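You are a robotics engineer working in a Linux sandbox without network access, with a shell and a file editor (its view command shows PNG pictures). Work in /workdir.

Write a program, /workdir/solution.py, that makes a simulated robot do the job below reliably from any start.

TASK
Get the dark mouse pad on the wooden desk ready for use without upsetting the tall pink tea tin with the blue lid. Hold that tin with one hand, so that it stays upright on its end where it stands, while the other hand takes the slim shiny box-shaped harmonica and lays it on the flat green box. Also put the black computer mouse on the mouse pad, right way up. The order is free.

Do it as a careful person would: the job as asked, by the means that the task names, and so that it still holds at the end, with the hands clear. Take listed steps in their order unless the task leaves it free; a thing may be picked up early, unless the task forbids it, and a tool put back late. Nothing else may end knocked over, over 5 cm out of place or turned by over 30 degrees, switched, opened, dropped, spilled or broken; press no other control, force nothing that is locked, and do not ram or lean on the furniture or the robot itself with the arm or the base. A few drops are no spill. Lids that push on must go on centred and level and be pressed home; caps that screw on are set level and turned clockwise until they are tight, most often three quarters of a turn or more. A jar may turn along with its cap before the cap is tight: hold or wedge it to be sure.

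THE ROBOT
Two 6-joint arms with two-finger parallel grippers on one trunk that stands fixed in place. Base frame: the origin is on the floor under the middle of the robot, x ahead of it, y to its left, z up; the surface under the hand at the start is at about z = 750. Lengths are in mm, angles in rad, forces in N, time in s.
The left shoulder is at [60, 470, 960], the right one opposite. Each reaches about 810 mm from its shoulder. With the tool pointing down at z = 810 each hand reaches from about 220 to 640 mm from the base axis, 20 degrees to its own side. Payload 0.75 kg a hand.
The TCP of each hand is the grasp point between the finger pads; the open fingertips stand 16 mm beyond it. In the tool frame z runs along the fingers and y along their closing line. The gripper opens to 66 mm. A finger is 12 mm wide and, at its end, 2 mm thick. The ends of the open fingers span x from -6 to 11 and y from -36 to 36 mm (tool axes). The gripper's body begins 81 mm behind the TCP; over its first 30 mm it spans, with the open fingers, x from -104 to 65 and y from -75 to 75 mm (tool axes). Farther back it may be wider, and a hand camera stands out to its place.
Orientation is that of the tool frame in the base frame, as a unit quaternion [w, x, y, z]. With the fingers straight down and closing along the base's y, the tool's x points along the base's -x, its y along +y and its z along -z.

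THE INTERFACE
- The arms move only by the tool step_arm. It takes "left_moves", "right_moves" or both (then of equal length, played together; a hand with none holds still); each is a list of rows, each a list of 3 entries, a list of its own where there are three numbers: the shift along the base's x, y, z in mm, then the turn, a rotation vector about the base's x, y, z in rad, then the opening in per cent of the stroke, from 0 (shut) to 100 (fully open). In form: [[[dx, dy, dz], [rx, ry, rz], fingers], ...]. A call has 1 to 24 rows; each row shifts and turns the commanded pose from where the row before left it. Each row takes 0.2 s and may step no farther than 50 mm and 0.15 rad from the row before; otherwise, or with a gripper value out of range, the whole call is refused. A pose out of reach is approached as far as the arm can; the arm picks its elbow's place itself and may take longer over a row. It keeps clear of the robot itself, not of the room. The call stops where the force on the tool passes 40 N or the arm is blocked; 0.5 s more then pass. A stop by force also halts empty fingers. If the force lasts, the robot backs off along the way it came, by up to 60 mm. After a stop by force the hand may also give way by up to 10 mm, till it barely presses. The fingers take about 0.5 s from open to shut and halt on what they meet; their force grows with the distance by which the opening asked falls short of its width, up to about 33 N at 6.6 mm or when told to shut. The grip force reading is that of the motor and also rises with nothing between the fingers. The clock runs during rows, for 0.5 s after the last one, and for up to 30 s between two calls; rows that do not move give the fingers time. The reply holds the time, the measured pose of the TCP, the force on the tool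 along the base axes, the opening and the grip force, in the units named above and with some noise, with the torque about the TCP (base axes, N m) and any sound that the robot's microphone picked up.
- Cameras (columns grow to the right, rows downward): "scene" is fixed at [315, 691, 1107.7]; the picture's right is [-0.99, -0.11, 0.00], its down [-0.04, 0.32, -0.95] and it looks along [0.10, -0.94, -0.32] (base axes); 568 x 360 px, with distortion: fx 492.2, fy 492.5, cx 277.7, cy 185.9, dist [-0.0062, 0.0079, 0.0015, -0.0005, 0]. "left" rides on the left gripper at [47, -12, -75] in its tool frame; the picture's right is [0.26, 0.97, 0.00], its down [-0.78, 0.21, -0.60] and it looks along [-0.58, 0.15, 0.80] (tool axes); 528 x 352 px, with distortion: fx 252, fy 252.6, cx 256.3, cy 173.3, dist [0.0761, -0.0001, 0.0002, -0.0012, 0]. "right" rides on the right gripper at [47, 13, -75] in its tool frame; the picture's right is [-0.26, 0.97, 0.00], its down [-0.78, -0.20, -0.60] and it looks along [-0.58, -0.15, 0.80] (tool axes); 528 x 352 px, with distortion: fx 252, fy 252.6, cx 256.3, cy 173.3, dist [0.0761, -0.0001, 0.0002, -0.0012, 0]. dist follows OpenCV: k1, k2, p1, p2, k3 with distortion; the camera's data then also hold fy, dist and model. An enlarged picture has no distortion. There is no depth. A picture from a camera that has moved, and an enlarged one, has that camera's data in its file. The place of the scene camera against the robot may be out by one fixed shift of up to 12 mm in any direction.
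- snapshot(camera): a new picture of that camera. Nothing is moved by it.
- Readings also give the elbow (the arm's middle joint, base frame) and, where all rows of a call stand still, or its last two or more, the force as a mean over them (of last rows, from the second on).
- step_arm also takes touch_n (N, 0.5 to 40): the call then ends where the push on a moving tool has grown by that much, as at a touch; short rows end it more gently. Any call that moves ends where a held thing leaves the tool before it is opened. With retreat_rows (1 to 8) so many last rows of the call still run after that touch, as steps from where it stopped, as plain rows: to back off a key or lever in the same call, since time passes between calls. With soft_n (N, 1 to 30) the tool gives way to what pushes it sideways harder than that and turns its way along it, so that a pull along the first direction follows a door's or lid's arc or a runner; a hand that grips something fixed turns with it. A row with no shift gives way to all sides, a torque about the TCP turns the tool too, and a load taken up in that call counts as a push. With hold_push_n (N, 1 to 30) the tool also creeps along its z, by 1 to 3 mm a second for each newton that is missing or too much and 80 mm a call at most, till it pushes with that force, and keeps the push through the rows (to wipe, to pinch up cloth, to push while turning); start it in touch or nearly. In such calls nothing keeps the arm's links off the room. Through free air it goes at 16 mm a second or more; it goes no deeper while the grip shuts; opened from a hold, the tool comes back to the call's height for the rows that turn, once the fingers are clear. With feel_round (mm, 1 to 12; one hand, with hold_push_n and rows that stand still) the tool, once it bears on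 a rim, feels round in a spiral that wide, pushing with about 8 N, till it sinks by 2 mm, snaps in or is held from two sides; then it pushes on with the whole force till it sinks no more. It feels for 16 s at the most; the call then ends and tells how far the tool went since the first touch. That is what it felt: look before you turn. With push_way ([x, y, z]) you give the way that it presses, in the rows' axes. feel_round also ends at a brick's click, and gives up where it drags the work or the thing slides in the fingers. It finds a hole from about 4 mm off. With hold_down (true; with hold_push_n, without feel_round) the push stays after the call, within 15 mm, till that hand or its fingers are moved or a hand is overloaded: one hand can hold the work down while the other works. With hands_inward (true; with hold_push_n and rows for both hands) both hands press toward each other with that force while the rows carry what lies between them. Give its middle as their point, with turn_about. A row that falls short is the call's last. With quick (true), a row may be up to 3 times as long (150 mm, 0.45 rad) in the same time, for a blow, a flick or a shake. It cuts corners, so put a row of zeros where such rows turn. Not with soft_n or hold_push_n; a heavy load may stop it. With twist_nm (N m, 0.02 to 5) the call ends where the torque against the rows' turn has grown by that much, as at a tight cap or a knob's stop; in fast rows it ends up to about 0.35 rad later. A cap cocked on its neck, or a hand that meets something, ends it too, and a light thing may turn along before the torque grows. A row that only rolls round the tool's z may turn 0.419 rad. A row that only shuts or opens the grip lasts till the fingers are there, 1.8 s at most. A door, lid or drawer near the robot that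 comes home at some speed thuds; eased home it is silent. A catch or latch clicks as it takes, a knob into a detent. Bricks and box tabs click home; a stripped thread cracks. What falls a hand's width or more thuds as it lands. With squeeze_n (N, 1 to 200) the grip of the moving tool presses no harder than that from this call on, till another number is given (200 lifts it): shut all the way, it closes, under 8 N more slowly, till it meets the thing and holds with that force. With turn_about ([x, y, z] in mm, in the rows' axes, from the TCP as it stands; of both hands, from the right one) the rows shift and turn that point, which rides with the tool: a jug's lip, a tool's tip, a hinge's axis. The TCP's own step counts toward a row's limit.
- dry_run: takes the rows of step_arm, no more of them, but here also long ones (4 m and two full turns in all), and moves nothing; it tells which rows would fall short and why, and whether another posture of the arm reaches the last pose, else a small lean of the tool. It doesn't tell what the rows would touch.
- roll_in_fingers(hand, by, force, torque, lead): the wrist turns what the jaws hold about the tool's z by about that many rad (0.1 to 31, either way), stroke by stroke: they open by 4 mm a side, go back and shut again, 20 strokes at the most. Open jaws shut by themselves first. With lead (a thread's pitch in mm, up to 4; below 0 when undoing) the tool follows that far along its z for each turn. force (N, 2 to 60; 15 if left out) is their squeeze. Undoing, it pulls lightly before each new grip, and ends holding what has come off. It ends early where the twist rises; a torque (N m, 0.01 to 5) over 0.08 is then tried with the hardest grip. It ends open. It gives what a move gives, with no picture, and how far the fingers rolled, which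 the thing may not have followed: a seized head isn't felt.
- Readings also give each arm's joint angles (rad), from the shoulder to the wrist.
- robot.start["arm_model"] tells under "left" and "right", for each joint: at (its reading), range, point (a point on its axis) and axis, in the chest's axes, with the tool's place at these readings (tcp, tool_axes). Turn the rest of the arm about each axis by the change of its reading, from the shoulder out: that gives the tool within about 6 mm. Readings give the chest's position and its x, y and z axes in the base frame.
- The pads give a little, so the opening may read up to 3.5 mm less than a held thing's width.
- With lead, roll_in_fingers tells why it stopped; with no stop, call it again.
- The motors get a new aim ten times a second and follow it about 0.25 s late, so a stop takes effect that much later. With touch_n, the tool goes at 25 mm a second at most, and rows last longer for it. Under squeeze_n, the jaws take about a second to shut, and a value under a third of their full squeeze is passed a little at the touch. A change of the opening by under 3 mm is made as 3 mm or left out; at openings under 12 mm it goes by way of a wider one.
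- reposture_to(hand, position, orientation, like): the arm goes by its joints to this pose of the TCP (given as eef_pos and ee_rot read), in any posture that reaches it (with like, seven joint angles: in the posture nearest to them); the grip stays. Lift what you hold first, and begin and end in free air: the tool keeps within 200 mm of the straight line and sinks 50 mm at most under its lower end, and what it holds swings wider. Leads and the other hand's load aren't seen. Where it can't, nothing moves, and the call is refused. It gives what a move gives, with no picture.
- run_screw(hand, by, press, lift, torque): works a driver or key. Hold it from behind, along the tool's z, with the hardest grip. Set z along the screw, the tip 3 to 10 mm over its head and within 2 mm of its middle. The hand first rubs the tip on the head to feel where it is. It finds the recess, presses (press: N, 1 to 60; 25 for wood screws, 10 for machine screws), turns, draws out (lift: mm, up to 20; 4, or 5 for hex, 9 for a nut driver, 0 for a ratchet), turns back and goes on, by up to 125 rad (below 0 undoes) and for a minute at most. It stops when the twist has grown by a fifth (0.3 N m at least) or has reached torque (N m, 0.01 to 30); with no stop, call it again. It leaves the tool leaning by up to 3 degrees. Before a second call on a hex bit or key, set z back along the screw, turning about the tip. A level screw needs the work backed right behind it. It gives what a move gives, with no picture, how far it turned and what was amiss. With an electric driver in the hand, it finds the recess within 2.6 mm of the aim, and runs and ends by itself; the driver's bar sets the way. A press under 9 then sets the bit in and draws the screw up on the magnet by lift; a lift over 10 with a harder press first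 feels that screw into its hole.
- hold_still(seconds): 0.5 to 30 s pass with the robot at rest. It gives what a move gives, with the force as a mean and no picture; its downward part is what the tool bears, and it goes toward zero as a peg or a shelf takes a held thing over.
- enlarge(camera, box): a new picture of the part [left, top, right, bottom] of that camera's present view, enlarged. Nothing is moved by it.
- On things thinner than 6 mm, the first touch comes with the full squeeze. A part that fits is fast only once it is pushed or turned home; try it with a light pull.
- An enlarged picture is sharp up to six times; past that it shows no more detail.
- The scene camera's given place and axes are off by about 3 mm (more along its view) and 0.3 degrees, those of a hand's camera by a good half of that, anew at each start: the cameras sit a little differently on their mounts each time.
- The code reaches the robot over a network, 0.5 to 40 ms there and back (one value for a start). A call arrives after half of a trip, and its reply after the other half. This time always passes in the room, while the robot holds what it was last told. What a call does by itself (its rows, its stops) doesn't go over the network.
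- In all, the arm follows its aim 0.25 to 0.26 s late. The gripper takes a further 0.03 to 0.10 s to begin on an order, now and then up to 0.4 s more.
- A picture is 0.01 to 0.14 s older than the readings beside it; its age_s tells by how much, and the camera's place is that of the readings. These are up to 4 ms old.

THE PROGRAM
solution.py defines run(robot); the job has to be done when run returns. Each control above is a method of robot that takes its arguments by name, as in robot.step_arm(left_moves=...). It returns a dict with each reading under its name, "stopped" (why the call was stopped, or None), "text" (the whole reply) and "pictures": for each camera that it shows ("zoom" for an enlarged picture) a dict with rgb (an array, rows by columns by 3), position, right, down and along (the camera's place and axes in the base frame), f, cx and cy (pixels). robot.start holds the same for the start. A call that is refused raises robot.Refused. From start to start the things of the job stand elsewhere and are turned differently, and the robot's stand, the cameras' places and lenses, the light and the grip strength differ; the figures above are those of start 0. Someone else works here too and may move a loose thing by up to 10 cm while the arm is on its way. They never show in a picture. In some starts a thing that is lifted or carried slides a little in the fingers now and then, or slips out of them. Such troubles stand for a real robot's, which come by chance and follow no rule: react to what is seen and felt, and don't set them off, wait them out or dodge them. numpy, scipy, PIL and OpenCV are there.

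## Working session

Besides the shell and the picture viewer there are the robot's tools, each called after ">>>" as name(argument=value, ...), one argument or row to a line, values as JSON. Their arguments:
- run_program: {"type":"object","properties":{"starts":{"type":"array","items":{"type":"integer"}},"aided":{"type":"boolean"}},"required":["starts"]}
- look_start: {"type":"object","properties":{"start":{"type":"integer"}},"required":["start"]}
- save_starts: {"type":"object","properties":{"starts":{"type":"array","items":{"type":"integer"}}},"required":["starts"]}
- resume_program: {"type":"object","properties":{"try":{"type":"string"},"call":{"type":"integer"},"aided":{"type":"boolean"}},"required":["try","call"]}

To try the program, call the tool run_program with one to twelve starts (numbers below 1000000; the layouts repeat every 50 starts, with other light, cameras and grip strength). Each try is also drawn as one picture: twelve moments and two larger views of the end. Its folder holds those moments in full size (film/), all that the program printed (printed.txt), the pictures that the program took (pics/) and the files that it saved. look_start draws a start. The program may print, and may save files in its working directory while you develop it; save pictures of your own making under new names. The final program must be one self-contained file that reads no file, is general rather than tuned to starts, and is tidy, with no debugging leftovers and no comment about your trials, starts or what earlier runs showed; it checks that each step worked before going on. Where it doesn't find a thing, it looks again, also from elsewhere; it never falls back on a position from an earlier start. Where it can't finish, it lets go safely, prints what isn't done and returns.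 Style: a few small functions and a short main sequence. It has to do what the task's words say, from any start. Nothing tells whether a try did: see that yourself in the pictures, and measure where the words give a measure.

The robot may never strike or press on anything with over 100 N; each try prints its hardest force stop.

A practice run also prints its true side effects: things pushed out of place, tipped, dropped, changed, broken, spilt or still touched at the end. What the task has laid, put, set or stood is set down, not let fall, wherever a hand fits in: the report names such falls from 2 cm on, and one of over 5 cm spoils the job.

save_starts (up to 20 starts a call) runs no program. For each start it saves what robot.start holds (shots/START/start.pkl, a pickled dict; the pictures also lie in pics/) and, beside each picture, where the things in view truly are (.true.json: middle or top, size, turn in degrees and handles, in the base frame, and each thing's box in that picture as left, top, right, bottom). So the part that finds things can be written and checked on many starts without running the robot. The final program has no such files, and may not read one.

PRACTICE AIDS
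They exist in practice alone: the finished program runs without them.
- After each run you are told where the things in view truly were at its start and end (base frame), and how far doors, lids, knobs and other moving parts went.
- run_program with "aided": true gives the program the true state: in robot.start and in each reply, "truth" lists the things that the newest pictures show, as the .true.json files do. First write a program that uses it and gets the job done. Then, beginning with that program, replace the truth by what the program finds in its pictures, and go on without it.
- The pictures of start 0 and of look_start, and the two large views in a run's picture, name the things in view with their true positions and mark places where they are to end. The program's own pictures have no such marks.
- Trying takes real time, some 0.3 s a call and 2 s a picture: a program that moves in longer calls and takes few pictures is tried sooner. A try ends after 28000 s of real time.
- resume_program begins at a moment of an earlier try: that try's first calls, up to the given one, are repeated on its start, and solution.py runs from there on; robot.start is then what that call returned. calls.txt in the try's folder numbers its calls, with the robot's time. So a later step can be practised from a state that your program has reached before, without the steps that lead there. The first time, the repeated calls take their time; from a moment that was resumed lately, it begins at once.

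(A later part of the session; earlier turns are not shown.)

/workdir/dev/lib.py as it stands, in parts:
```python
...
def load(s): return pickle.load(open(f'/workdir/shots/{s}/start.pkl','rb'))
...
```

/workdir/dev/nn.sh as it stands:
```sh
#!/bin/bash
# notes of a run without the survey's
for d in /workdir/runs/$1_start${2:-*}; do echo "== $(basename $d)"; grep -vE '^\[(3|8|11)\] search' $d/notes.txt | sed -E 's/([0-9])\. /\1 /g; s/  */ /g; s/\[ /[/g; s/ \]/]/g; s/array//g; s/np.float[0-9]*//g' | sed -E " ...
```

View /workdir/m1.png

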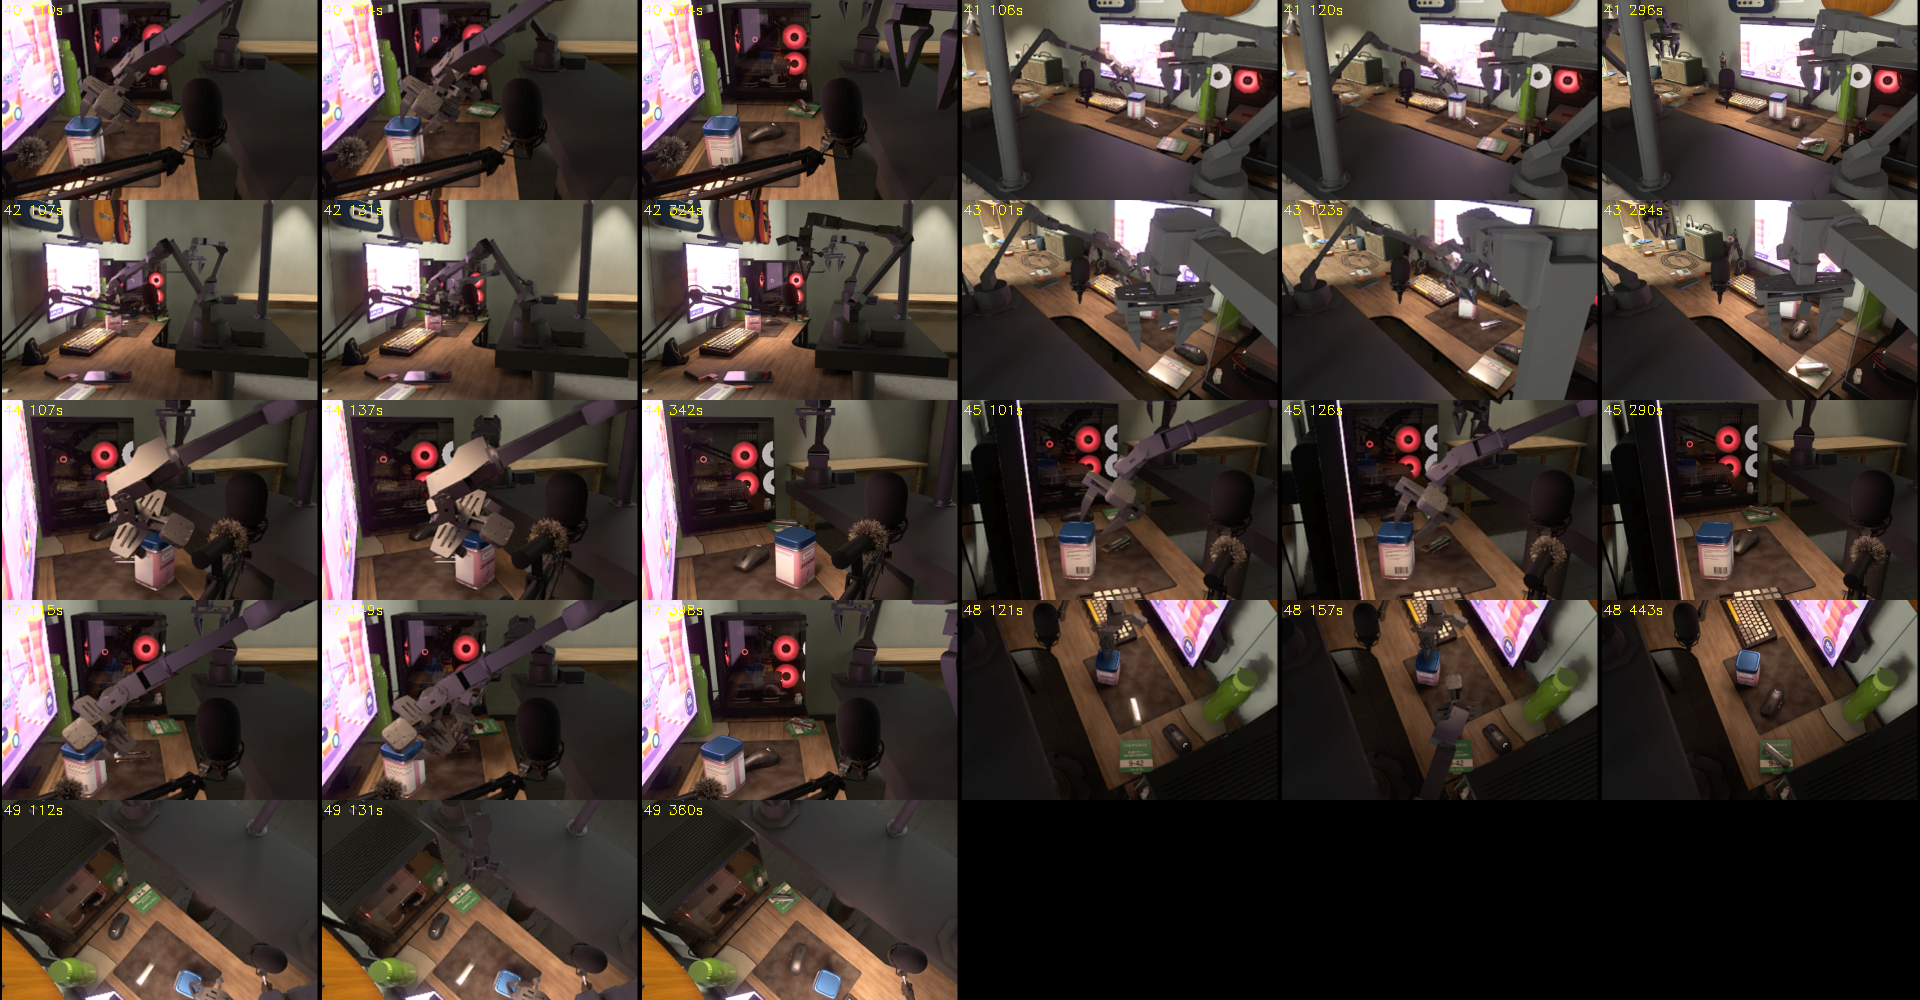

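>>> run_program(
  starts=[46,48],
  aided=true,
)

```text
start 46: the program ran to its end; ended at 853 s after 276 calls; force stops 0; side effects: none; picture: runs/033_start46/film.png
truly, at the start (base frame, mm): tea tin middle [588.0, 194.0, 809.0], turned 172.0 degrees; harmonica middle [477.0, 23.0, 763.0], turned 97.0 degrees; green string box middle [402.0, -116.0, 755.0], turned -31.0 degrees; wireless mouse middle [608.0, -111.0, 769.0], turned 3.0 degrees; mouse pad top [555.0, 141.0, 753.0], turned -90.0 degrees; mobile phone middle [386.0, 780.0, 754.0], turned -78.0 degrees; computer glass door middle [542.0, -207.0, 958.0], turned to 0.0 degrees (shut 0.0, open 42.0); orange usb stick middle [374.0, 855.0, 754.0], turned -71.0 degrees; toy robot middle [413.0, -231.0, 820.0], turned -140.0 degrees; boom upper arm middle [518.0, 530.0, 965.0], turned to 0.0 degrees (shut -12.0, open 45.0); boom upper link middle [533.0, 546.0, 945.0], turned to 0.0 degrees (shut -12.0, open 45.0); string winder head middle [495.0, 814.0, 757.0], turned to 0.0 degrees (shut 0.0, open 360.0); furry clip microphone middle [567.0, 580.0, 1009.0], turned -90.0 degrees; upper case fan middle [455.0, -410.0, 986.0], turned to 0.0 degrees (shut 0.0, open 360.0); guitar tuner middle [430.0, 920.0, 758.0], turned -98.0 degrees; green string box flap middle [402.0, -117.0, 761.0], turned to -0.0 degrees (shut 0.0, open 150.0)
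truly, at the end (base frame, mm): tea tin middle [593.0, 191.0, 809.0], turned 171.0 degrees; harmonica middle [402.0, -121.0, 772.0], turned -76.0 degrees; green string box middle [402.0, -116.0, 755.0], turned -31.0 degrees; wireless mouse middle [517.0, 73.0, 772.0], turned 130.0 degrees; mouse pad top [557.0, 140.0, 753.0], turned -90.0 degrees; foam windscreen middle [344.0, 342.0, 981.0], turned 136.0 degrees; microphone middle [337.0, 337.0, 949.0], turned to -0.0 degrees (shut -25.0, open 25.0); boom head middle [389.0, 397.0, 903.0], turned to -0.0 degrees (shut -45.0, open 12.0); microphone cable middle [345.0, 346.0, 868.0]; microphone plug middle [319.0, 323.0, 866.0], turned -90.0 degrees; boom upper arm middle [518.0, 530.0, 965.0], turned to 0.0 degrees (shut -12.0, open 45.0); upper case fan middle [455.0, -410.0, 986.0], turned to -0.0 degrees (shut 0.0, open 360.0); boom upper link middle [533.0, 546.0, 945.0], turned to 0.0 degrees (shut -12.0, open 45.0); furry clip microphone middle [567.0, 580.0, 1009.0], turned -90.0 degrees; toy robot middle [413.0, -231.0, 820.0], turned -140.0 degrees; lower case fan middle [455.0, -410.0, 864.0], turned to -0.0 degrees (shut 0.0, open 360.0)
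truly, parts that move: computer glass door turns from 0 (shut) to 42 (open) degrees: 0 at the start, 0 to 0 on the way, -0 at the end; boom upper arm turns from -12 (shut) to 45 (open) degrees: 0 at the start, 0 to 0 on the way, 0 at the end; boom upper link turns from -12 (shut) to 45 (open) degrees: 0 at the start, 0 to 0 on the way, 0 at the end; string winder head turns from 0 (shut) to 360 (open) degrees: 0 at the start, 0 to 0 on the way, 0 at the end; upper case fan turns from 0 (shut) to 360 (open) degrees: 0 at the start, 0 to 0 on the way, -0 at the end; green string box flap turns from 0 (shut) to 150 (open) degrees: -0 at the start, -0 to -0 on the way, -0 at the end; control key slides from 0 (shut) to 4 (open) mm: -0 at the start, -0 to -0 on the way, -0 at the end; boom elbow turns from -35 (shut) to 15 (open) degrees: -0 at the start, -0 to -0 on the way, -0 at the end

start 48: the program ran to its end; ended at 934 s after 291 calls; force stops 1, the hardest at 40 N; side effects: none; picture: runs/033_start48/film.png
truly, at the start (base frame, mm): tea tin middle [485.0, 201.0, 809.0], turned -36.0 degrees; harmonica middle [507.0, 25.0, 763.0], turned -103.0 degrees; green string box middle [444.0, -114.0, 755.0], turned -23.0 degrees; wireless mouse middle [596.0, -124.0, 769.0], turned 10.0 degrees; mouse pad top [555.0, 141.0, 753.0], turned -90.0 degrees; foam windscreen middle [344.0, 342.0, 981.0], turned 136.0 degrees; microphone middle [337.0, 337.0, 949.0], turned to -0.0 degrees (shut -25.0, open 25.0); microphone mute button middle [307.0, 325.0, 925.0], slid to -0.0 (shut 0.0, open 2.0); toy robot middle [414.0, -229.0, 820.0], turned -140.0 degrees; computer glass door middle [543.0, -206.0, 958.0], turned to 0.0 degrees (shut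 0.0, open 42.0); microphone plug middle [319.0, 323.0, 866.0], turned -90.0 degrees; lid middle [485.0, 201.0, 860.0], turned -36.0 degrees; green string box flap middle [444.0, -115.0, 761.0], turned to -0.0 degrees (shut 0.0, open 150.0); boom head middle [389.0, 397.0, 903.0], turned to -0.0 degrees (shut -45.0, open 12.0); mouse forward button middle [565.0, -114.0, 769.0], slid to -0.0 (shut 0.0, open 1.0); mouse back button middle [567.0, -130.0, 769.0], slid to -0.0 (shut 0.0, open 1.0)
truly, at the end (base frame, mm): tea tin middle [483.0, 196.0, 809.0], turned -36.0 degrees; harmonica middle [445.0, -118.0, 772.0], turned 114.0 degrees; green string box middle [444.0, -114.0, 755.0], turned -23.0 degrees; wireless mouse middle [596.0, -134.0, 769.0], turned 49.0 degrees; mouse pad top [554.0, 139.0, 753.0], turned -90.0 degrees; foam windscreen middle [344.0, 342.0, 981.0], turned 136.0 degrees; microphone middle [337.0, 337.0, 949.0], turned to -0.0 degrees (shut -25.0, open 25.0); boom head middle [389.0, 397.0, 903.0], turned to -0.0 degrees (shut -45.0, open 12.0); microphone cable middle [345.0, 346.0, 868.0]; microphone plug middle [319.0, 323.0, 866.0], turned -90.0 degrees; boom upper arm middle [518.0, 530.0, 965.0], turned to 0.0 degrees (shut -12.0, open 45.0); upper case fan middle [455.0, -408.0, 986.0], turned to 0.0 degrees (shut 0.0, open 360.0); boom upper link middle [533.0, 546.0, 945.0], turned to 0.0 degrees (shut -12.0, open 45.0); toy robot middle [414.0, -229.0, 820.0], turned -140.0 degrees; lower case fan middle [455.0, -408.0, 864.0], turned to 0.0 degrees (shut 0.0, open 360.0); computer glass door middle [543.0, -206.0, 958.0], turned to -0.0 degrees (shut 0.0, open 42.0)
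truly, parts that move: microphone turns from -25 (shut) to 25 (open) degrees: -0 at the start, -0 to -0 on the way, -0 at the end; microphone mute button slides from 0 (shut) to 2 (open) mm: -0 at the start, -0 to -0 on the way, -0 at the end; computer glass door turns from 0 (shut) to 42 (open) degrees: 0 at the start, 0 to 0 on the way, -0 at the end; green string box flap turns from 0 (shut) to 150 (open) degrees: -0 at the start, -0 to -0 on the way, -0 at the end; boom head turns from -45 (shut) to 12 (open) degrees: -0 at the start, -0 to -0 on the way, -0 at the end; mouse forward button slides from 0 (shut) to 1 (open) mm: -0 at the start, -0 to -0 on the way, -0 at the end; mouse back button slides from 0 (shut) to 1 (open) mm: -0 at the start, -0 to -0 on the way, -0 at the end; forward arrow key slides from 0 (shut) to 4 (open) mm: -0 at the start, -0 to -0 on the way, -0 at the end
Not done: move mouse, because the mouse could not be brought onto the pad
```

```bash
cd /workdir; for s in 46 48; do dev/nn.sh 033 $s | grep -v '\] pad' | awk '/grasp mouse/{f=1} f||/==/'; done
```

```text
== 033_start46
[16] grasp mouse 0.67 [0.33 -0.25 -0.15 -0.02 -12.56] 1117.54
[16] shove (42, 90, ([0.01, 0.91, 0.3 , 22.8])) 29.48
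[17] close mouse [0 0 0 0.] [0 0.] 0 0.11
[18] close mouse [0.1 -1.15 0 -0.01] [-0.05 -1.11] 0.73 1.00
[19] close mouse [19.68 8.08 0 -0.22] [16.9 10.12] 0.21 1.00
[21] search mouse [603.28 -118.64 750 1.72] [0.7, 0.54, 0.58, 0.43, 0.41, 0.4]
[21] grasp mouse 0.72 [0.7 -0.2 -0.15 -0.02 -12.81] 1154.93
[21] shove (42, 70, ([-0.01, 0.77, 0.45, 22.8])) 23.90
[22] close mouse [0 0 0 0.] [0 0.] 0 0.00
[23] close mouse [0.93 0.05 0 -0.02] [0.64 0.09] 0.73 1.00
[24] close mouse [10.56 -1.75 0 0.07] [7.63 -0.28] 0.25 1.00
[26] search mouse [595.8 -128.29 750 1.91] [0.68, 0.54, 0.39, 0.49, 0.45, 0.36]
[26] grasp mouse 0.77 [0.54 -0.07 -0.15 0.01 -12.02] 1096.67
[26] shove (42, 54, ([-0.13, 0.63, 3.48, 22.79])) 17.04
[27] close mouse [0.26 1.78 0 0.05] [0.26 1.58] 0.61 0.70
[28] close mouse [-0.36 0.06 0 -0] [-0.35 0.04] 0.66 1.00
[28] grasp mouse 0.75 [0.13 -0.07 -0.15 0.02 -12.51] 1078.94
[28] shove (42, 54, ([-0.11, 0.62, 3.59, 22.8])) 16.36
[29] close mouse [-0.6 0.26 0 0.03] [-0.59 0.22] 0.59 0.71
[30] close mouse [8.92 6.41 0 -0.28] [8.83 6.5] 0.49 1.00
[30] grasp mouse 0.76 [0.38 0.75 -0.12 0.02 -13] 4.39
[31] close mouse [-0.16 2.74 0 -0.18] [0.89 1.65] 0.41 0.84
[32] close mouse [-2.09 -3.34 0 -0.01] [-2.22 -3.23] 0.71 1.00
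[32] grasp mouse 0.73 [0.19 0.48 -0.15 0.02 -12.54] 130.46
[32] shove (-42, -22, ([-0.66, 0.95, 1.98, 21.72])) 6.71
[33] close mouse [-0.11 1.01 0 -0] [-0.2 0.96] 0.65 1.00
[34] close mouse [14.71 6.98 0 -0.19] [12.54 6.92] 0.75 1.00
[36] search mouse [604.49 -124.39 750 2.24] [0.7, 0.56]
[36] grasp mouse 0.71 [0.95 0.37 -0.15 0.02 -12.01] 3261.97
[36] shove (42, 38, ([-0.17, 0.64, 3.53, 22.8])) 13.21
[37] close mouse [0.53 0.58 0 0.04] [0.55 0.51] 0.57 0.71
[38] close mouse [7.06 6.68 0 -0.28] [6.99 6.73] 0.57 1.00
[38] grasp mouse 0.73 [0.75 0.79 -0.15 0.02 -12.12] 7.05
[38] shove None 4.83
[39] close mouse [-5.75 2.65 0 -0.08] [-2.3 -0.18] 0.36 0.80
[40] close mouse [-0.67 -1.92 0 -0.06] [-0.84 -1.8] 0.65 1.00
[40] down [0.1 0.59 -4.49] [18.8 21.6 3.1]
[40] closed 59.8 27.1 -5.18
[40] carry [-0.56 -0.7 1.42 1.17 -7.19 0 0.15 0.14] 1.45
[40] set [-0.12 3.18 3.44 -6.28 -0.01] [3.1 2.7 5.1] 59.8
[41] close pad [0.29 0.41 0 -0] [0.09 0.37] 0.80 0.33
[42] close mouse [-1.34 -1.44 0 -0.02] [-1.02 -1.28] 0.59 1.00
[43] close box [0.2 -0.13 0 -0] [0.19 -0.12] 0.91 0.95
[44] close harmonica [-1.09 -0.19 0 0.01] [-1.07 -0.22] 0.83 1.00
== 033_start48
[16] grasp mouse 0.68 [0.78 -0.1 -0.15 -0.02 -12] 1033.88
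[16] shove (42, 70, ([-0.12, 0.71, 3.44, 22.13])) 21.09
[17] close mouse [-0.53 0.24 0 0.03] [-0.53 0.21] 0.63 0.74
[18] close mouse [11.11 8.62 0 -0.06] [11.05 8.67] 0.23 1.00
[20] search mouse [590.87 -125.49 750 1.75] [0.74, 0.63, 0.37]
[20] grasp mouse 0.73 [0.95 -0.07 -0.15 0.02 -12.39] 1049.27
[20] shove (42, 70, ([-0.12, 0.71, 0.02, 22.8])) 20.84
[21] close mouse [-2.68 9.25 0 0.05] [-0.06 6.61] 0.61 0.24
[22] close mouse [17.01 5.18 0 -0.16] [14.08 7.23] 0.24 1.00
[24] search mouse [591.46 -125.6 750 1.74] [0.76, 0.61]
[24] grasp mouse 0.69 [0.97 -0.09 -0.15 -0.01 -12] 1028.06
[24] shove (42, 70, ([-0.12, 0.69, 3.51, 22.09])) 20.68
[25] close mouse [0.24 0.49 0 0.03] [0.24 0.43] 0.63 0.79
[26] close mouse [11.99 10.19 0 -0.15] [11.96 10.21] 0.25 1.00
[28] search mouse [590.73 -126.14 750 1.78] [0.79, 0.65]
[28] grasp mouse 0.68 [1 -0.06 -0.15 0.01 -12.37] 1004.63
[28] shove (42, 54, ([-0.13, 0.69, 0.14, 22.39])) 20.79
[29] close mouse [-0.84 0.22 0 -0] [-0.61 0.01] 0.66 0.24
[30] close mouse [13.55 7.5 0 -0.09] [11.02 8.8] 0.25 1.00
[32] search mouse [591.27 -127.74 750 1.77] [0.78, 0.61]
[32] grasp mouse 0.72 [-0.17 0.03 -0.15 -0.02 -12.93] 1073.32
[32] shove (42, 54, ([-0.15, 0.66, 3.27, 22.8])) 20.84
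[33] close mouse [-4.02 1.73 0 -0.04] [-4.03 1.61] 0.66 0.61
[34] close mouse [17.72 4.67 0 -0.28] [17.47 4.9] 0.57 1.00
[36] search mouse [582.88 -132.56 750 1.98] [0.78, 0.6, 0.41, 0.32, 0.32]
[36] grasp mouse 0.72 [-0.36 0.24 -0.15 0.02 -12.99] 592.69
[36] shove (42, 38, ([-0.19, 0.57, -2.91, 21.46])) 15.20
[37] close mouse [-3.04 -1.42 0 -0.06] [-3.02 -1.22] 0.67 0.62
[38] close mouse [15.79 6.32 0 -0.28] [15.58 6.53] 0.74 1.00
[40] search mouse [578.96 -137.24 750 2.1] [0.78, 0.63]
[40] grasp mouse 0.75 [-0.37 0.44 -0.15 0.02 -12.05] 216.35
[40] shove (-42, -22, ([-0.74, 0.82, 2.1 , 18.22])) 12.64
[40] STOP right 709.00 row 7  at 40 N [4.1 4.9 -1.1] [0.8 0.96 1.06 -0.86 1.22 -0.95]
[41] close mouse [-2.31 0.83 0 -0.03] [-2.03 0.99] 0.67 0.90
[42] close mouse [8.42 4.36 0 -0.07] [7.59 4.33] 0.76 1.00
[42] grasp mouse 0.75 [0.26 0.41 -0.15 0.02 -12.08] 454.83
[42] shove (42, 38, ([-0.25, 0.63, 3.5 , 22.04])) 12.26
[43] close mouse [1.49 -0 0 0.02] [1.48 0.07] 0.62 0.78
[44] close mouse [8.88 11.52 0 -0.28] [8.93 11.47] 0.51 1.00
[46] search mouse [594.04 -127.73 750 2.29] [0.75, 0.55, 0.38]
[46] grasp mouse 0.63 [0.3 0.45 -0.15 0.02 -12] 261.22
[46] shove (42, 22, ([-0.28, 0.64, 3.67, 22.8])) 12.29
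[47] close mouse [0.26 -0 0 0.03] [0.25 0.01] 0.58 0.82
[48] close mouse [6.73 6.08 0 -0.28] [6.73 6.08] 0.69 1.00
[48] grasp mouse 0.74 [0.4 0.51 -0.15 0.02 -12] 162.38
[48] shove (42, 22, ([-0.32, 0.66, 3.56, 22.73])) 11.61
[49] close mouse [-0.33 1.14 0 0.02] [-0.25 0.9] 0.55 0.80
[50] close mouse [5.98 1.15 0 -0.15] [5.79 1.33] 0.68 1.00
```

```bash
cd /workdir/dev; cat > mo.py <<'E'
"""low moves of the right hand near the mouse"""
import pickle,sys,numpy as np
np.set_printoptions(precision=2,suppress=True,linewidth=200)
S=pickle.load(open(f'../runs/{sys.argv[1]}/steps.pkl','rb')); a,b=map(int,sys.argv[2:4])
for s in S:
    R,p=s['pose']; T=s['truth'].get('wireless mouse')
    if s['side']=='right' and a<=s['views']<=b and p[2]<830 and T:
        tip=p+R@[5,0,16]; c=np.array(T[0]); y=np.radians(T[1]+90); own=(tip-c)[:2]@np.array([[np.cos(y),-np.sin(y)],[np.sin(y),np.cos(y)]])
        print(s['views'],'%.0f'%s['t'],'tip',tip.round(),'own',own.round(),'w %.0f'%s['r']['right_grip_width'],'mouse',c.round(),T[1],T[2],'F',np.round(s['r']['right_wrist_force']),[k for k in s['truth'] if 'button' in k or 'wheel' in k])
E
python mo.py 033_start48 16 30
```

```text
16 237 tip [620. -75. 821.] own [ 44. -32.] w 66 mouse [ 596. -124.  769.] 10.0 0 F [21. 23. -4.] []
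17 243 tip [622. -78. 805.] own [ 41. -33.] w 0 mouse [ 596. -124.  769.] 10.0 0 F [2. 3. 5.] []
17 245 tip [621. -80. 770.] own [ 39. -32.] w 0 mouse [ 596. -124.  769.] 10.0 0 F [-9. -9.  6.] []
17 247 tip [621. -78. 769.] own [ 41. -33.] w 0 mouse [ 596. -124.  769.] 10.0 0 F [-6. -7.  4.] []
17 248 tip [622. -77. 773.] own [ 42. -34.] w 0 mouse [ 596. -124.  769.] 10.0 0 F [-17. -18.   4.] []
17 268 tip [ 548. -101.  777.] own [32. 43.] w 0 mouse [ 596. -124.  769.] 11.0 0 F [-14. -16.   5.] ['scroll wheel']
17 269 tip [ 548. -102.  777.] own [31. 43.] w 0 mouse [ 596. -124.  769.] 11.0 0 F [-13. -15.   5.] ['scroll wheel']
17 270 tip [ 548. -101.  777.] own [31. 42.] w 0 mouse [ 596. -124.  769.] 11.0 0 F [-11. -13.   5.] ['scroll wheel']
20 309 tip [610. -84. 789.] own [ 36. -22.] w 66 mouse [ 596. -124.  769.] 11.0 0 F [-22. -22.   5.] ['scroll wheel']
20 312 tip [618. -76. 813.] own [ 43. -31.] w 66 mouse [ 596. -124.  769.] 11.0 0 F [-12. -11.  -5.] ['scroll wheel']
21 317 tip [615. -74. 807.] own [ 46. -28.] w 0 mouse [ 596. -124.  769.] 11.0 0 F [3. 2. 4.] ['scroll wheel']
21 319 tip [612. -74. 769.] own [ 47. -25.] w 0 mouse [ 596. -124.  769.] 11.0 0 F [-19. -20.   5.] ['scroll wheel']
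21 322 tip [615. -68. 773.] own [ 51. -29.] w 0 mouse [ 596. -124.  769.] 11.0 0 F [-23. -25.   4.] ['scroll wheel']
21 342 tip [544. -97. 779.] own [36. 46.] w 0 mouse [ 596. -124.  769.] 11.0 0 F [-14. -17.   4.] ['scroll wheel']
21 343 tip [545. -98. 779.] own [36. 45.] w 0 mouse [ 596. -124.  769.] 11.0 0 F [-13. -15.   4.] ['scroll wheel']
21 344 tip [545. -98. 779.] own [36. 45.] w 0 mouse [ 596. -124.  769.] 11.0 0 F [-12. -14.   4.] ['scroll wheel']
24 392 tip [616. -81. 806.] own [ 39. -28.] w 66 mouse [ 596. -124.  769.] 11.0 0 F [-19. -18.   4.] ['scroll wheel']
24 396 tip [624. -77. 816.] own [ 40. -36.] w 66 mouse [ 596. -124.  769.] 11.0 0 F [-24. -23.   3.] ['scroll wheel']
25 400 tip [624. -77. 815.] own [ 41. -36.] w 0 mouse [ 596. -124.  769.] 11.0 0 F [-2. -1.  3.] ['scroll wheel']
25 401 tip [622. -78. 809.] own [ 40. -35.] w 0 mouse [ 596. -124.  769.] 11.0 0 F [12. 13.  1.] ['scroll wheel']
25 403 tip [620. -79. 776.] own [ 40. -33.] w 0 mouse [ 596. -124.  769.] 11.0 0 F [7. 8. 3.] ['scroll wheel']
25 404 tip [620. -79. 768.] own [ 40. -32.] w 0 mouse [ 596. -124.  769.] 11.0 0 F [-20. -22.   5.] ['scroll wheel']
25 406 tip [621. -76. 771.] own [ 42. -34.] w 0 mouse [ 596. -124.  769.] 11.0 0 F [-22. -24.   5.] ['scroll wheel']
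25 426 tip [ 547. -103.  778.] own [32. 40.] w 0 mouse [ 594. -125.  769.] 13.0 0 F [-13. -16.   4.] ['scroll wheel']
25 426 tip [ 547. -103.  778.] own [32. 40.] w 0 mouse [ 594. -125.  769.] 13.0 0 F [-13. -14.   4.] ['scroll wheel']
25 428 tip [ 548. -103.  778.] own [32. 40.] w 0 mouse [ 594. -125.  769.] 13.0 0 F [-12. -13.   4.] ['scroll wheel']
28 464 tip [608. -82. 805.] own [ 39. -23.] w 66 mouse [ 594. -125.  769.] 13.0 0 F [-1. -0.  4.] ['scroll wheel']
29 472 tip [614. -78. 806.] own [ 41. -30.] w 0 mouse [ 594. -125.  769.] 13.0 0 F [11. 12.  2.] ['scroll wheel']
29 474 tip [614. -79. 777.] own [ 40. -30.] w 0 mouse [ 594. -125.  769.] 13.0 0 F [6. 6. 4.] ['scroll wheel']
29 475 tip [613. -81. 769.] own [ 39. -28.] w 0 mouse [ 594. -125.  769.] 13.0 0 F [-15. -16.   6.] ['scroll wheel']
29 478 tip [616. -77. 772.] own [ 42. -32.] w 0 mouse [ 594. -125.  769.] 13.0 0 F [-10. -10.   3.] ['scroll wheel']
29 494 tip [556. -92. 777.] own [41. 29.] w 0 mouse [ 594. -125.  769.] 13.0 0 F [-15. -18.   4.] ['scroll wheel']
29 495 tip [558. -93. 778.] own [40. 28.] w 0 mouse [ 594. -125.  769.] 13.0 0 F [-13. -15.   4.] ['scroll wheel']
29 496 tip [558. -92. 778.] own [40. 28.] w 0 mouse [ 594. -125.  769.] 13.0 0 F [-13. -14.   4.] ['scroll wheel']
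```

```bash
cd /workdir; ls; ls src dev old; wc -l src/*; cat src/p1_geometry.py
```

```text
dev
m1.png
old
pics
runs
shots
solution.py
src
start0
dev:
__pycache__
a.txt
all_top.py
b.txt
build.py
cal.py
cb.py
data.py
dbg.py
ed.py
ev.py
fake.py
feas.py
feas2.py
feas3.py
final.py
fit0.py
fit_005_start21.png
fit_005_start6.png
fitj.py
gt.py
hand.py
hard.py
hb.py
hb2.py
kin.py
lay.py
ld.py
lib.py
lk.py
lk2.py
m1.png
m2.png
mb.py
mo.py
mont.py
multi.py
mv.py
need.py
nn.sh
onpad.py
opts.py
ortho.py
ortho_raw.npy
ov.py
ov2.py
ov3.py
pb.py
plan0.py
plot.py
pu.py
ref.npz
ref.pkl
ref.py
rs.py
sb.py
shell.npy
shell.py
show.py
sl.py
slack.py
st.py
steps.py
stops.py
summ.py
sv.py
t29.py
tau.py
te.npy
te.py
tin.py
tops.py
tr.py
vA.py
vis.py
wide.py

old:
final_a.py
src_019
src_021
src_026
src_029
src_031
x1_collect.py
x2_pinch.py

src:
p1_geometry.py
p2_arm.py
p3_vision.py
p4_survey.py
p5_skills.py
w2_mouse.py
w3_zoom.py
w4_roll.py
w5_drag.py
x0_log.py
x1_slack.py
  189 src/p1_geometry.py
  154 src/p2_arm.py
  216 src/p3_vision.py
  155 src/p4_survey.py
  486 src/p5_skills.py
   30 src/w2_mouse.py
   29 src/w3_zoom.py
   35 src/w4_roll.py
   38 src/w5_drag.py
   41 src/x0_log.py
   23 src/x1_slack.py
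 1396 total
"""Hold the tea tin while the harmonica goes onto the green box, then put the mouse on its pad.

Lengths are in mm and angles in rad. A thing's place is (x, y, z of its underside, yaw).
"""
from contextlib import suppress
from itertools import accumulate, product

import cv2
import numpy as np
from scipy.optimize import least_squares
from scipy.spatial.transform import Rotation

RNG = np.random.default_rng(0)
UP = np.array([0., 0, 1])


class Trouble(Exception):
    """A step could not be done."""


# ---------------------------------------------------------------- geometry

def rot(axis, angle):
    """Rotation matrices about the x, y or z axis (0, 1, 2)."""
    angle = np.asarray(angle, float)
    i, j = (axis + 1) % 3, (axis + 2) % 3
    R = np.zeros(angle.shape + (3, 3))
    R[..., axis, axis] = 1
    R[..., i, i] = R[..., j, j] = np.cos(angle)
    R[..., j, i], R[..., i, j] = np.sin(angle), -np.sin(angle)
    return R


def turn(vector):
    return Rotation.from_rotvec(vector).as_matrix()


def turn_between(start, end):
    return Rotation.from_matrix(end @ start.T).as_rotvec()


def apply(R, v):
    return np.einsum('...ij,...j->...i', R, v)


def length(v):
    return np.sqrt(np.einsum('...i,...i', v, v))


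def placed(points, place):
    """Points of a thing's own frame in the base frame."""
    return points @ rot(2, place[3]).T + place[:3]


def optimise(cost, low, high, first=1500, rounds=8):
    """Random search in a box for the row of least cost; cost takes many rows at once."""
    low, high = np.array(low, float), np.array(high, float)
    rows = RNG.uniform(low, high, (first, len(low)))
    costs = cost(rows)
    for spread in np.geomspace(.15, .015, rounds):
        best = np.argsort(costs)[:20]
        tries = np.repeat(rows[best], 12, 0)
        tries = np.clip(tries + RNG.normal(0, spread, tries.shape) * (high - low), low, high)
        rows, costs = np.vstack([rows[best], tries]), np.r_[costs[best], cost(tries)]
    return rows[np.argmin(costs)], costs.min()


# ---------------------------------------------------------------- the robot's build

SHOULDER = {'left': np.array([60., 470, 960]), 'right': np.array([60., -470, 960])}
JOINT_SIGNS = {'left': np.array([-1, 1, 1, -1, 1, -1]), 'right': np.ones(6)}
UPPER_ARM, FOREARM, HAND = np.array([59.55, 0, 300]), 300., 199.7
JOINT_LOW = np.array([-2.9, -1.7, .65, -2.8, .2, -2.95])
JOINT_HIGH = np.array([2.9, 1.18, 3.0, 2.8, 2.12, 2.95])
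FLANGE = rot(1, np.pi / 2)
DOWN = np.diag([-1., 1, -1])
STROKE = 66.
FINGERTIP = np.array([5., 0, 16])


def link_frames(side, q):
    """Axes and origin of upper arm, forearm, wrist, hand and tool for joint angles q."""
    upper = rot(2, q[..., 0]) @ rot(1, q[..., 1])
    elbow = SHOULDER[side] + upper @ UPPER_ARM
    fore = upper @ rot(1, q[..., 2] - np.pi / 2)
    wrist = elbow + FOREARM * fore[..., 0]
    rolled = fore @ rot(0, q[..., 3])
    bent = rolled @ rot(1, q[..., 4])
    tool = bent @ rot(0, q[..., 5]) @ FLANGE
    return [(upper, SHOULDER[side] + 0 * elbow), (fore, elbow), (rolled, wrist), (bent, wrist),
            (tool, wrist + HAND * tool[..., 2])]


def tool_pose(side, q):
    return link_frames(side, q)[-1]


def joints_for(side, R, p):
    """Joint angles for tool poses; a pose out of reach gives an elbow beyond its limit."""
    w = p - HAND * R[..., 2] - SHOULDER[side]
    upper, kink, far = length(UPPER_ARM), np.arctan2(UPPER_ARM[0], UPPER_ARM[2]), length(w)
    at_shoulder = np.arccos(np.clip((upper**2 + far**2 - FOREARM**2) / (2 * upper * far), -1, 1))
    at_elbow = np.arccos(np.clip((upper**2 + FOREARM**2 - far**2) / (2 * upper * FOREARM), -1, 1))
    q1 = np.arctan2(w[..., 1], w[..., 0])
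    q2 = np.arctan2(length(w[..., :2]), w[..., 2]) - at_shoulder - kink
    q3 = np.pi - at_elbow + kink - np.maximum(far - upper - FOREARM, 0) / 100
    M = np.swapaxes(rot(2, q1) @ rot(1, q2 + q3 - np.pi / 2), -1, -2) @ R @ FLANGE.T
    return np.stack([q1, q2, q3, np.arctan2(M[..., 1, 0], -M[..., 2, 0]),
                     np.arccos(np.clip(M[..., 0, 0], -1, 1)), np.arctan2(M[..., 0, 1], M[..., 0, 2])], -1)


def beads(link, start, end, radius, count):
    return [(link, *centre, radius) for centre in np.linspace(start, end, count)]


def arm_balls(opening):
    """Rows of (link, x, y, z, radius) that cover an arm; the last twelve are the ends of the fingers."""
    balls = (beads(0, (0, 0, 120), (0, 0, 300), 30, 5) + beads(0, (55, -24, 300), (55, 24, 300), 33, 2)
             + beads(1, (40, -12, 0), (40, 12, 0), 31, 2) + beads(1, (80, 0, 0), (200, 0, 0), 25, 5)
             + beads(2, (-75, 0, 0), (0, 0, 0), 34, 4) + beads(3, (25, 0, 12), (50, 0, 12), 35, 2)
             + beads(4, (-5, 0, -120), (-50, 0, -122), 24, 3) + beads(4, (-87, -5, -120), (-87, 5, -120), 28, 2)
             + beads(4, (-8, -65, -88), (-8, 65, -88), 17, 6) + beads(4, (11, -65, -88), (11, 65, -88), 17, 6)
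             + beads(4, (54, -12, -86), (54, 12, -86), 16, 2))
    for z, x, out, radius in ((-60, (-17, 19), 17, 14), (-40, (-11, 15), 16, 12), (-20, (-6, 12), 11, 9),
                              (-3, (0, 8), 6, 6), (12, (2, 8), 3, 4)):
        for y in (-opening / 2 - out, opening / 2 + out):
            balls += beads(4, (x[0], y, z), (x[1], y, z), radius, 2)
    return np.array(balls)


def ball_centres(side, q, balls):
    frames = link_frames(side, q)
    return np.concatenate([origin[..., None, :] + balls[balls[:, 0] == link, 1:4] @ np.swapaxes(R, -1, -2)
                           for link, (R, origin) in enumerate(frames)], -2)


# ---------------------------------------------------------------- the desk and its things

DESK, PAD_TOP, BOX_TOP = 750., 753., 761.
SIZE = {'pad': (270, 328, 3), 'box': (105, 105, 11), 'tin': (76, 76, 116),
        'harmonica': (102, 28, 21), 'mouse': (117, 63, 38)}

# The furniture to keep clear of, as blocks (two corners) and rods (two ends, radius), in the frame of the room,
# which is where the survey finds the mouse pad.
BLOCKS = np.array([[(-177, -620, 0), (245, -343, 398)],      # computer case
                   [(170, -110, 125), (230, 455, 465)],      # monitor
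                   [(125, -30, 455), (230, 390, 515)],       # its lamp
                   [(200, -110, 0), (400, 455, 150)],        # what stands under it
                   [(101, -310, 0), (245, -166, 5)],         # coaster
                   [(-50, 160, 0), (105, 490, 40)]], float)  # keyboard
RODS = [((222, -253, 0), (222, -253, 240), 42),              # bottle
        ((-204, 208, 250), (-222, 191, 170), 42),            # microphone
        ((-222, 191, 170), (-235, 183, 105), 26),            # its plug
        ((-187, 229, 155), (-146, 274, 155), 28),            # its boom
        ((-146, 274, 155), (92, 515, 250), 30),
        ((11, 430, 260), (77, 499, 300), 36),
        ((92, 515, 250), (234, 657, 65), 35)]
TRUNK = np.array([(-400, -900, 700), (175, 900, 835)], float)


def block_distance(points, low, high):
    beyond = np.maximum(low - points, points - high)
    return length(np.maximum(beyond, 0)) + np.minimum(beyond.max(-1), 0)


def rod_distance(points, start, end, radius):
    way = np.subtract(end, start)
    share = np.clip((points - start) @ way / (way @ way), 0, 1)
    return length(points - start - share[..., None] * way) - radius


def thing_distance(points, name, place):
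    half, rounding = np.array(SIZE[name]) / 2, min(SIZE[name]) / 6
    own = (points - place[:3]) @ rot(2, place[3]) - half * UP
    return block_distance(own, rounding - half, half - rounding) - rounding


def core(name):
    """Rows of (x, y, z, radius): balls along the middle of a thing that about fill it."""
    long, wide, high = SIZE[name]
    return np.array([(x, 0, high / 2, wide / 2) for x in np.linspace(wide - long, long - wide, 5) / 2])


def room_distance(points, places):
    """Distance from points to the furniture, the robot's trunk and the given things."""
    own = (points - places['room'][:3]) @ rot(2, places['room'][3])
    return np.min([block_distance(own, *block) for block in BLOCKS] + [rod_distance(own, *rod) for rod in RODS]
                  + [block_distance(points, *TRUNK)]
                  + [thing_distance(points, name, at) for name, at in places.items() if name not in ('room', 'pad')], 0)
```

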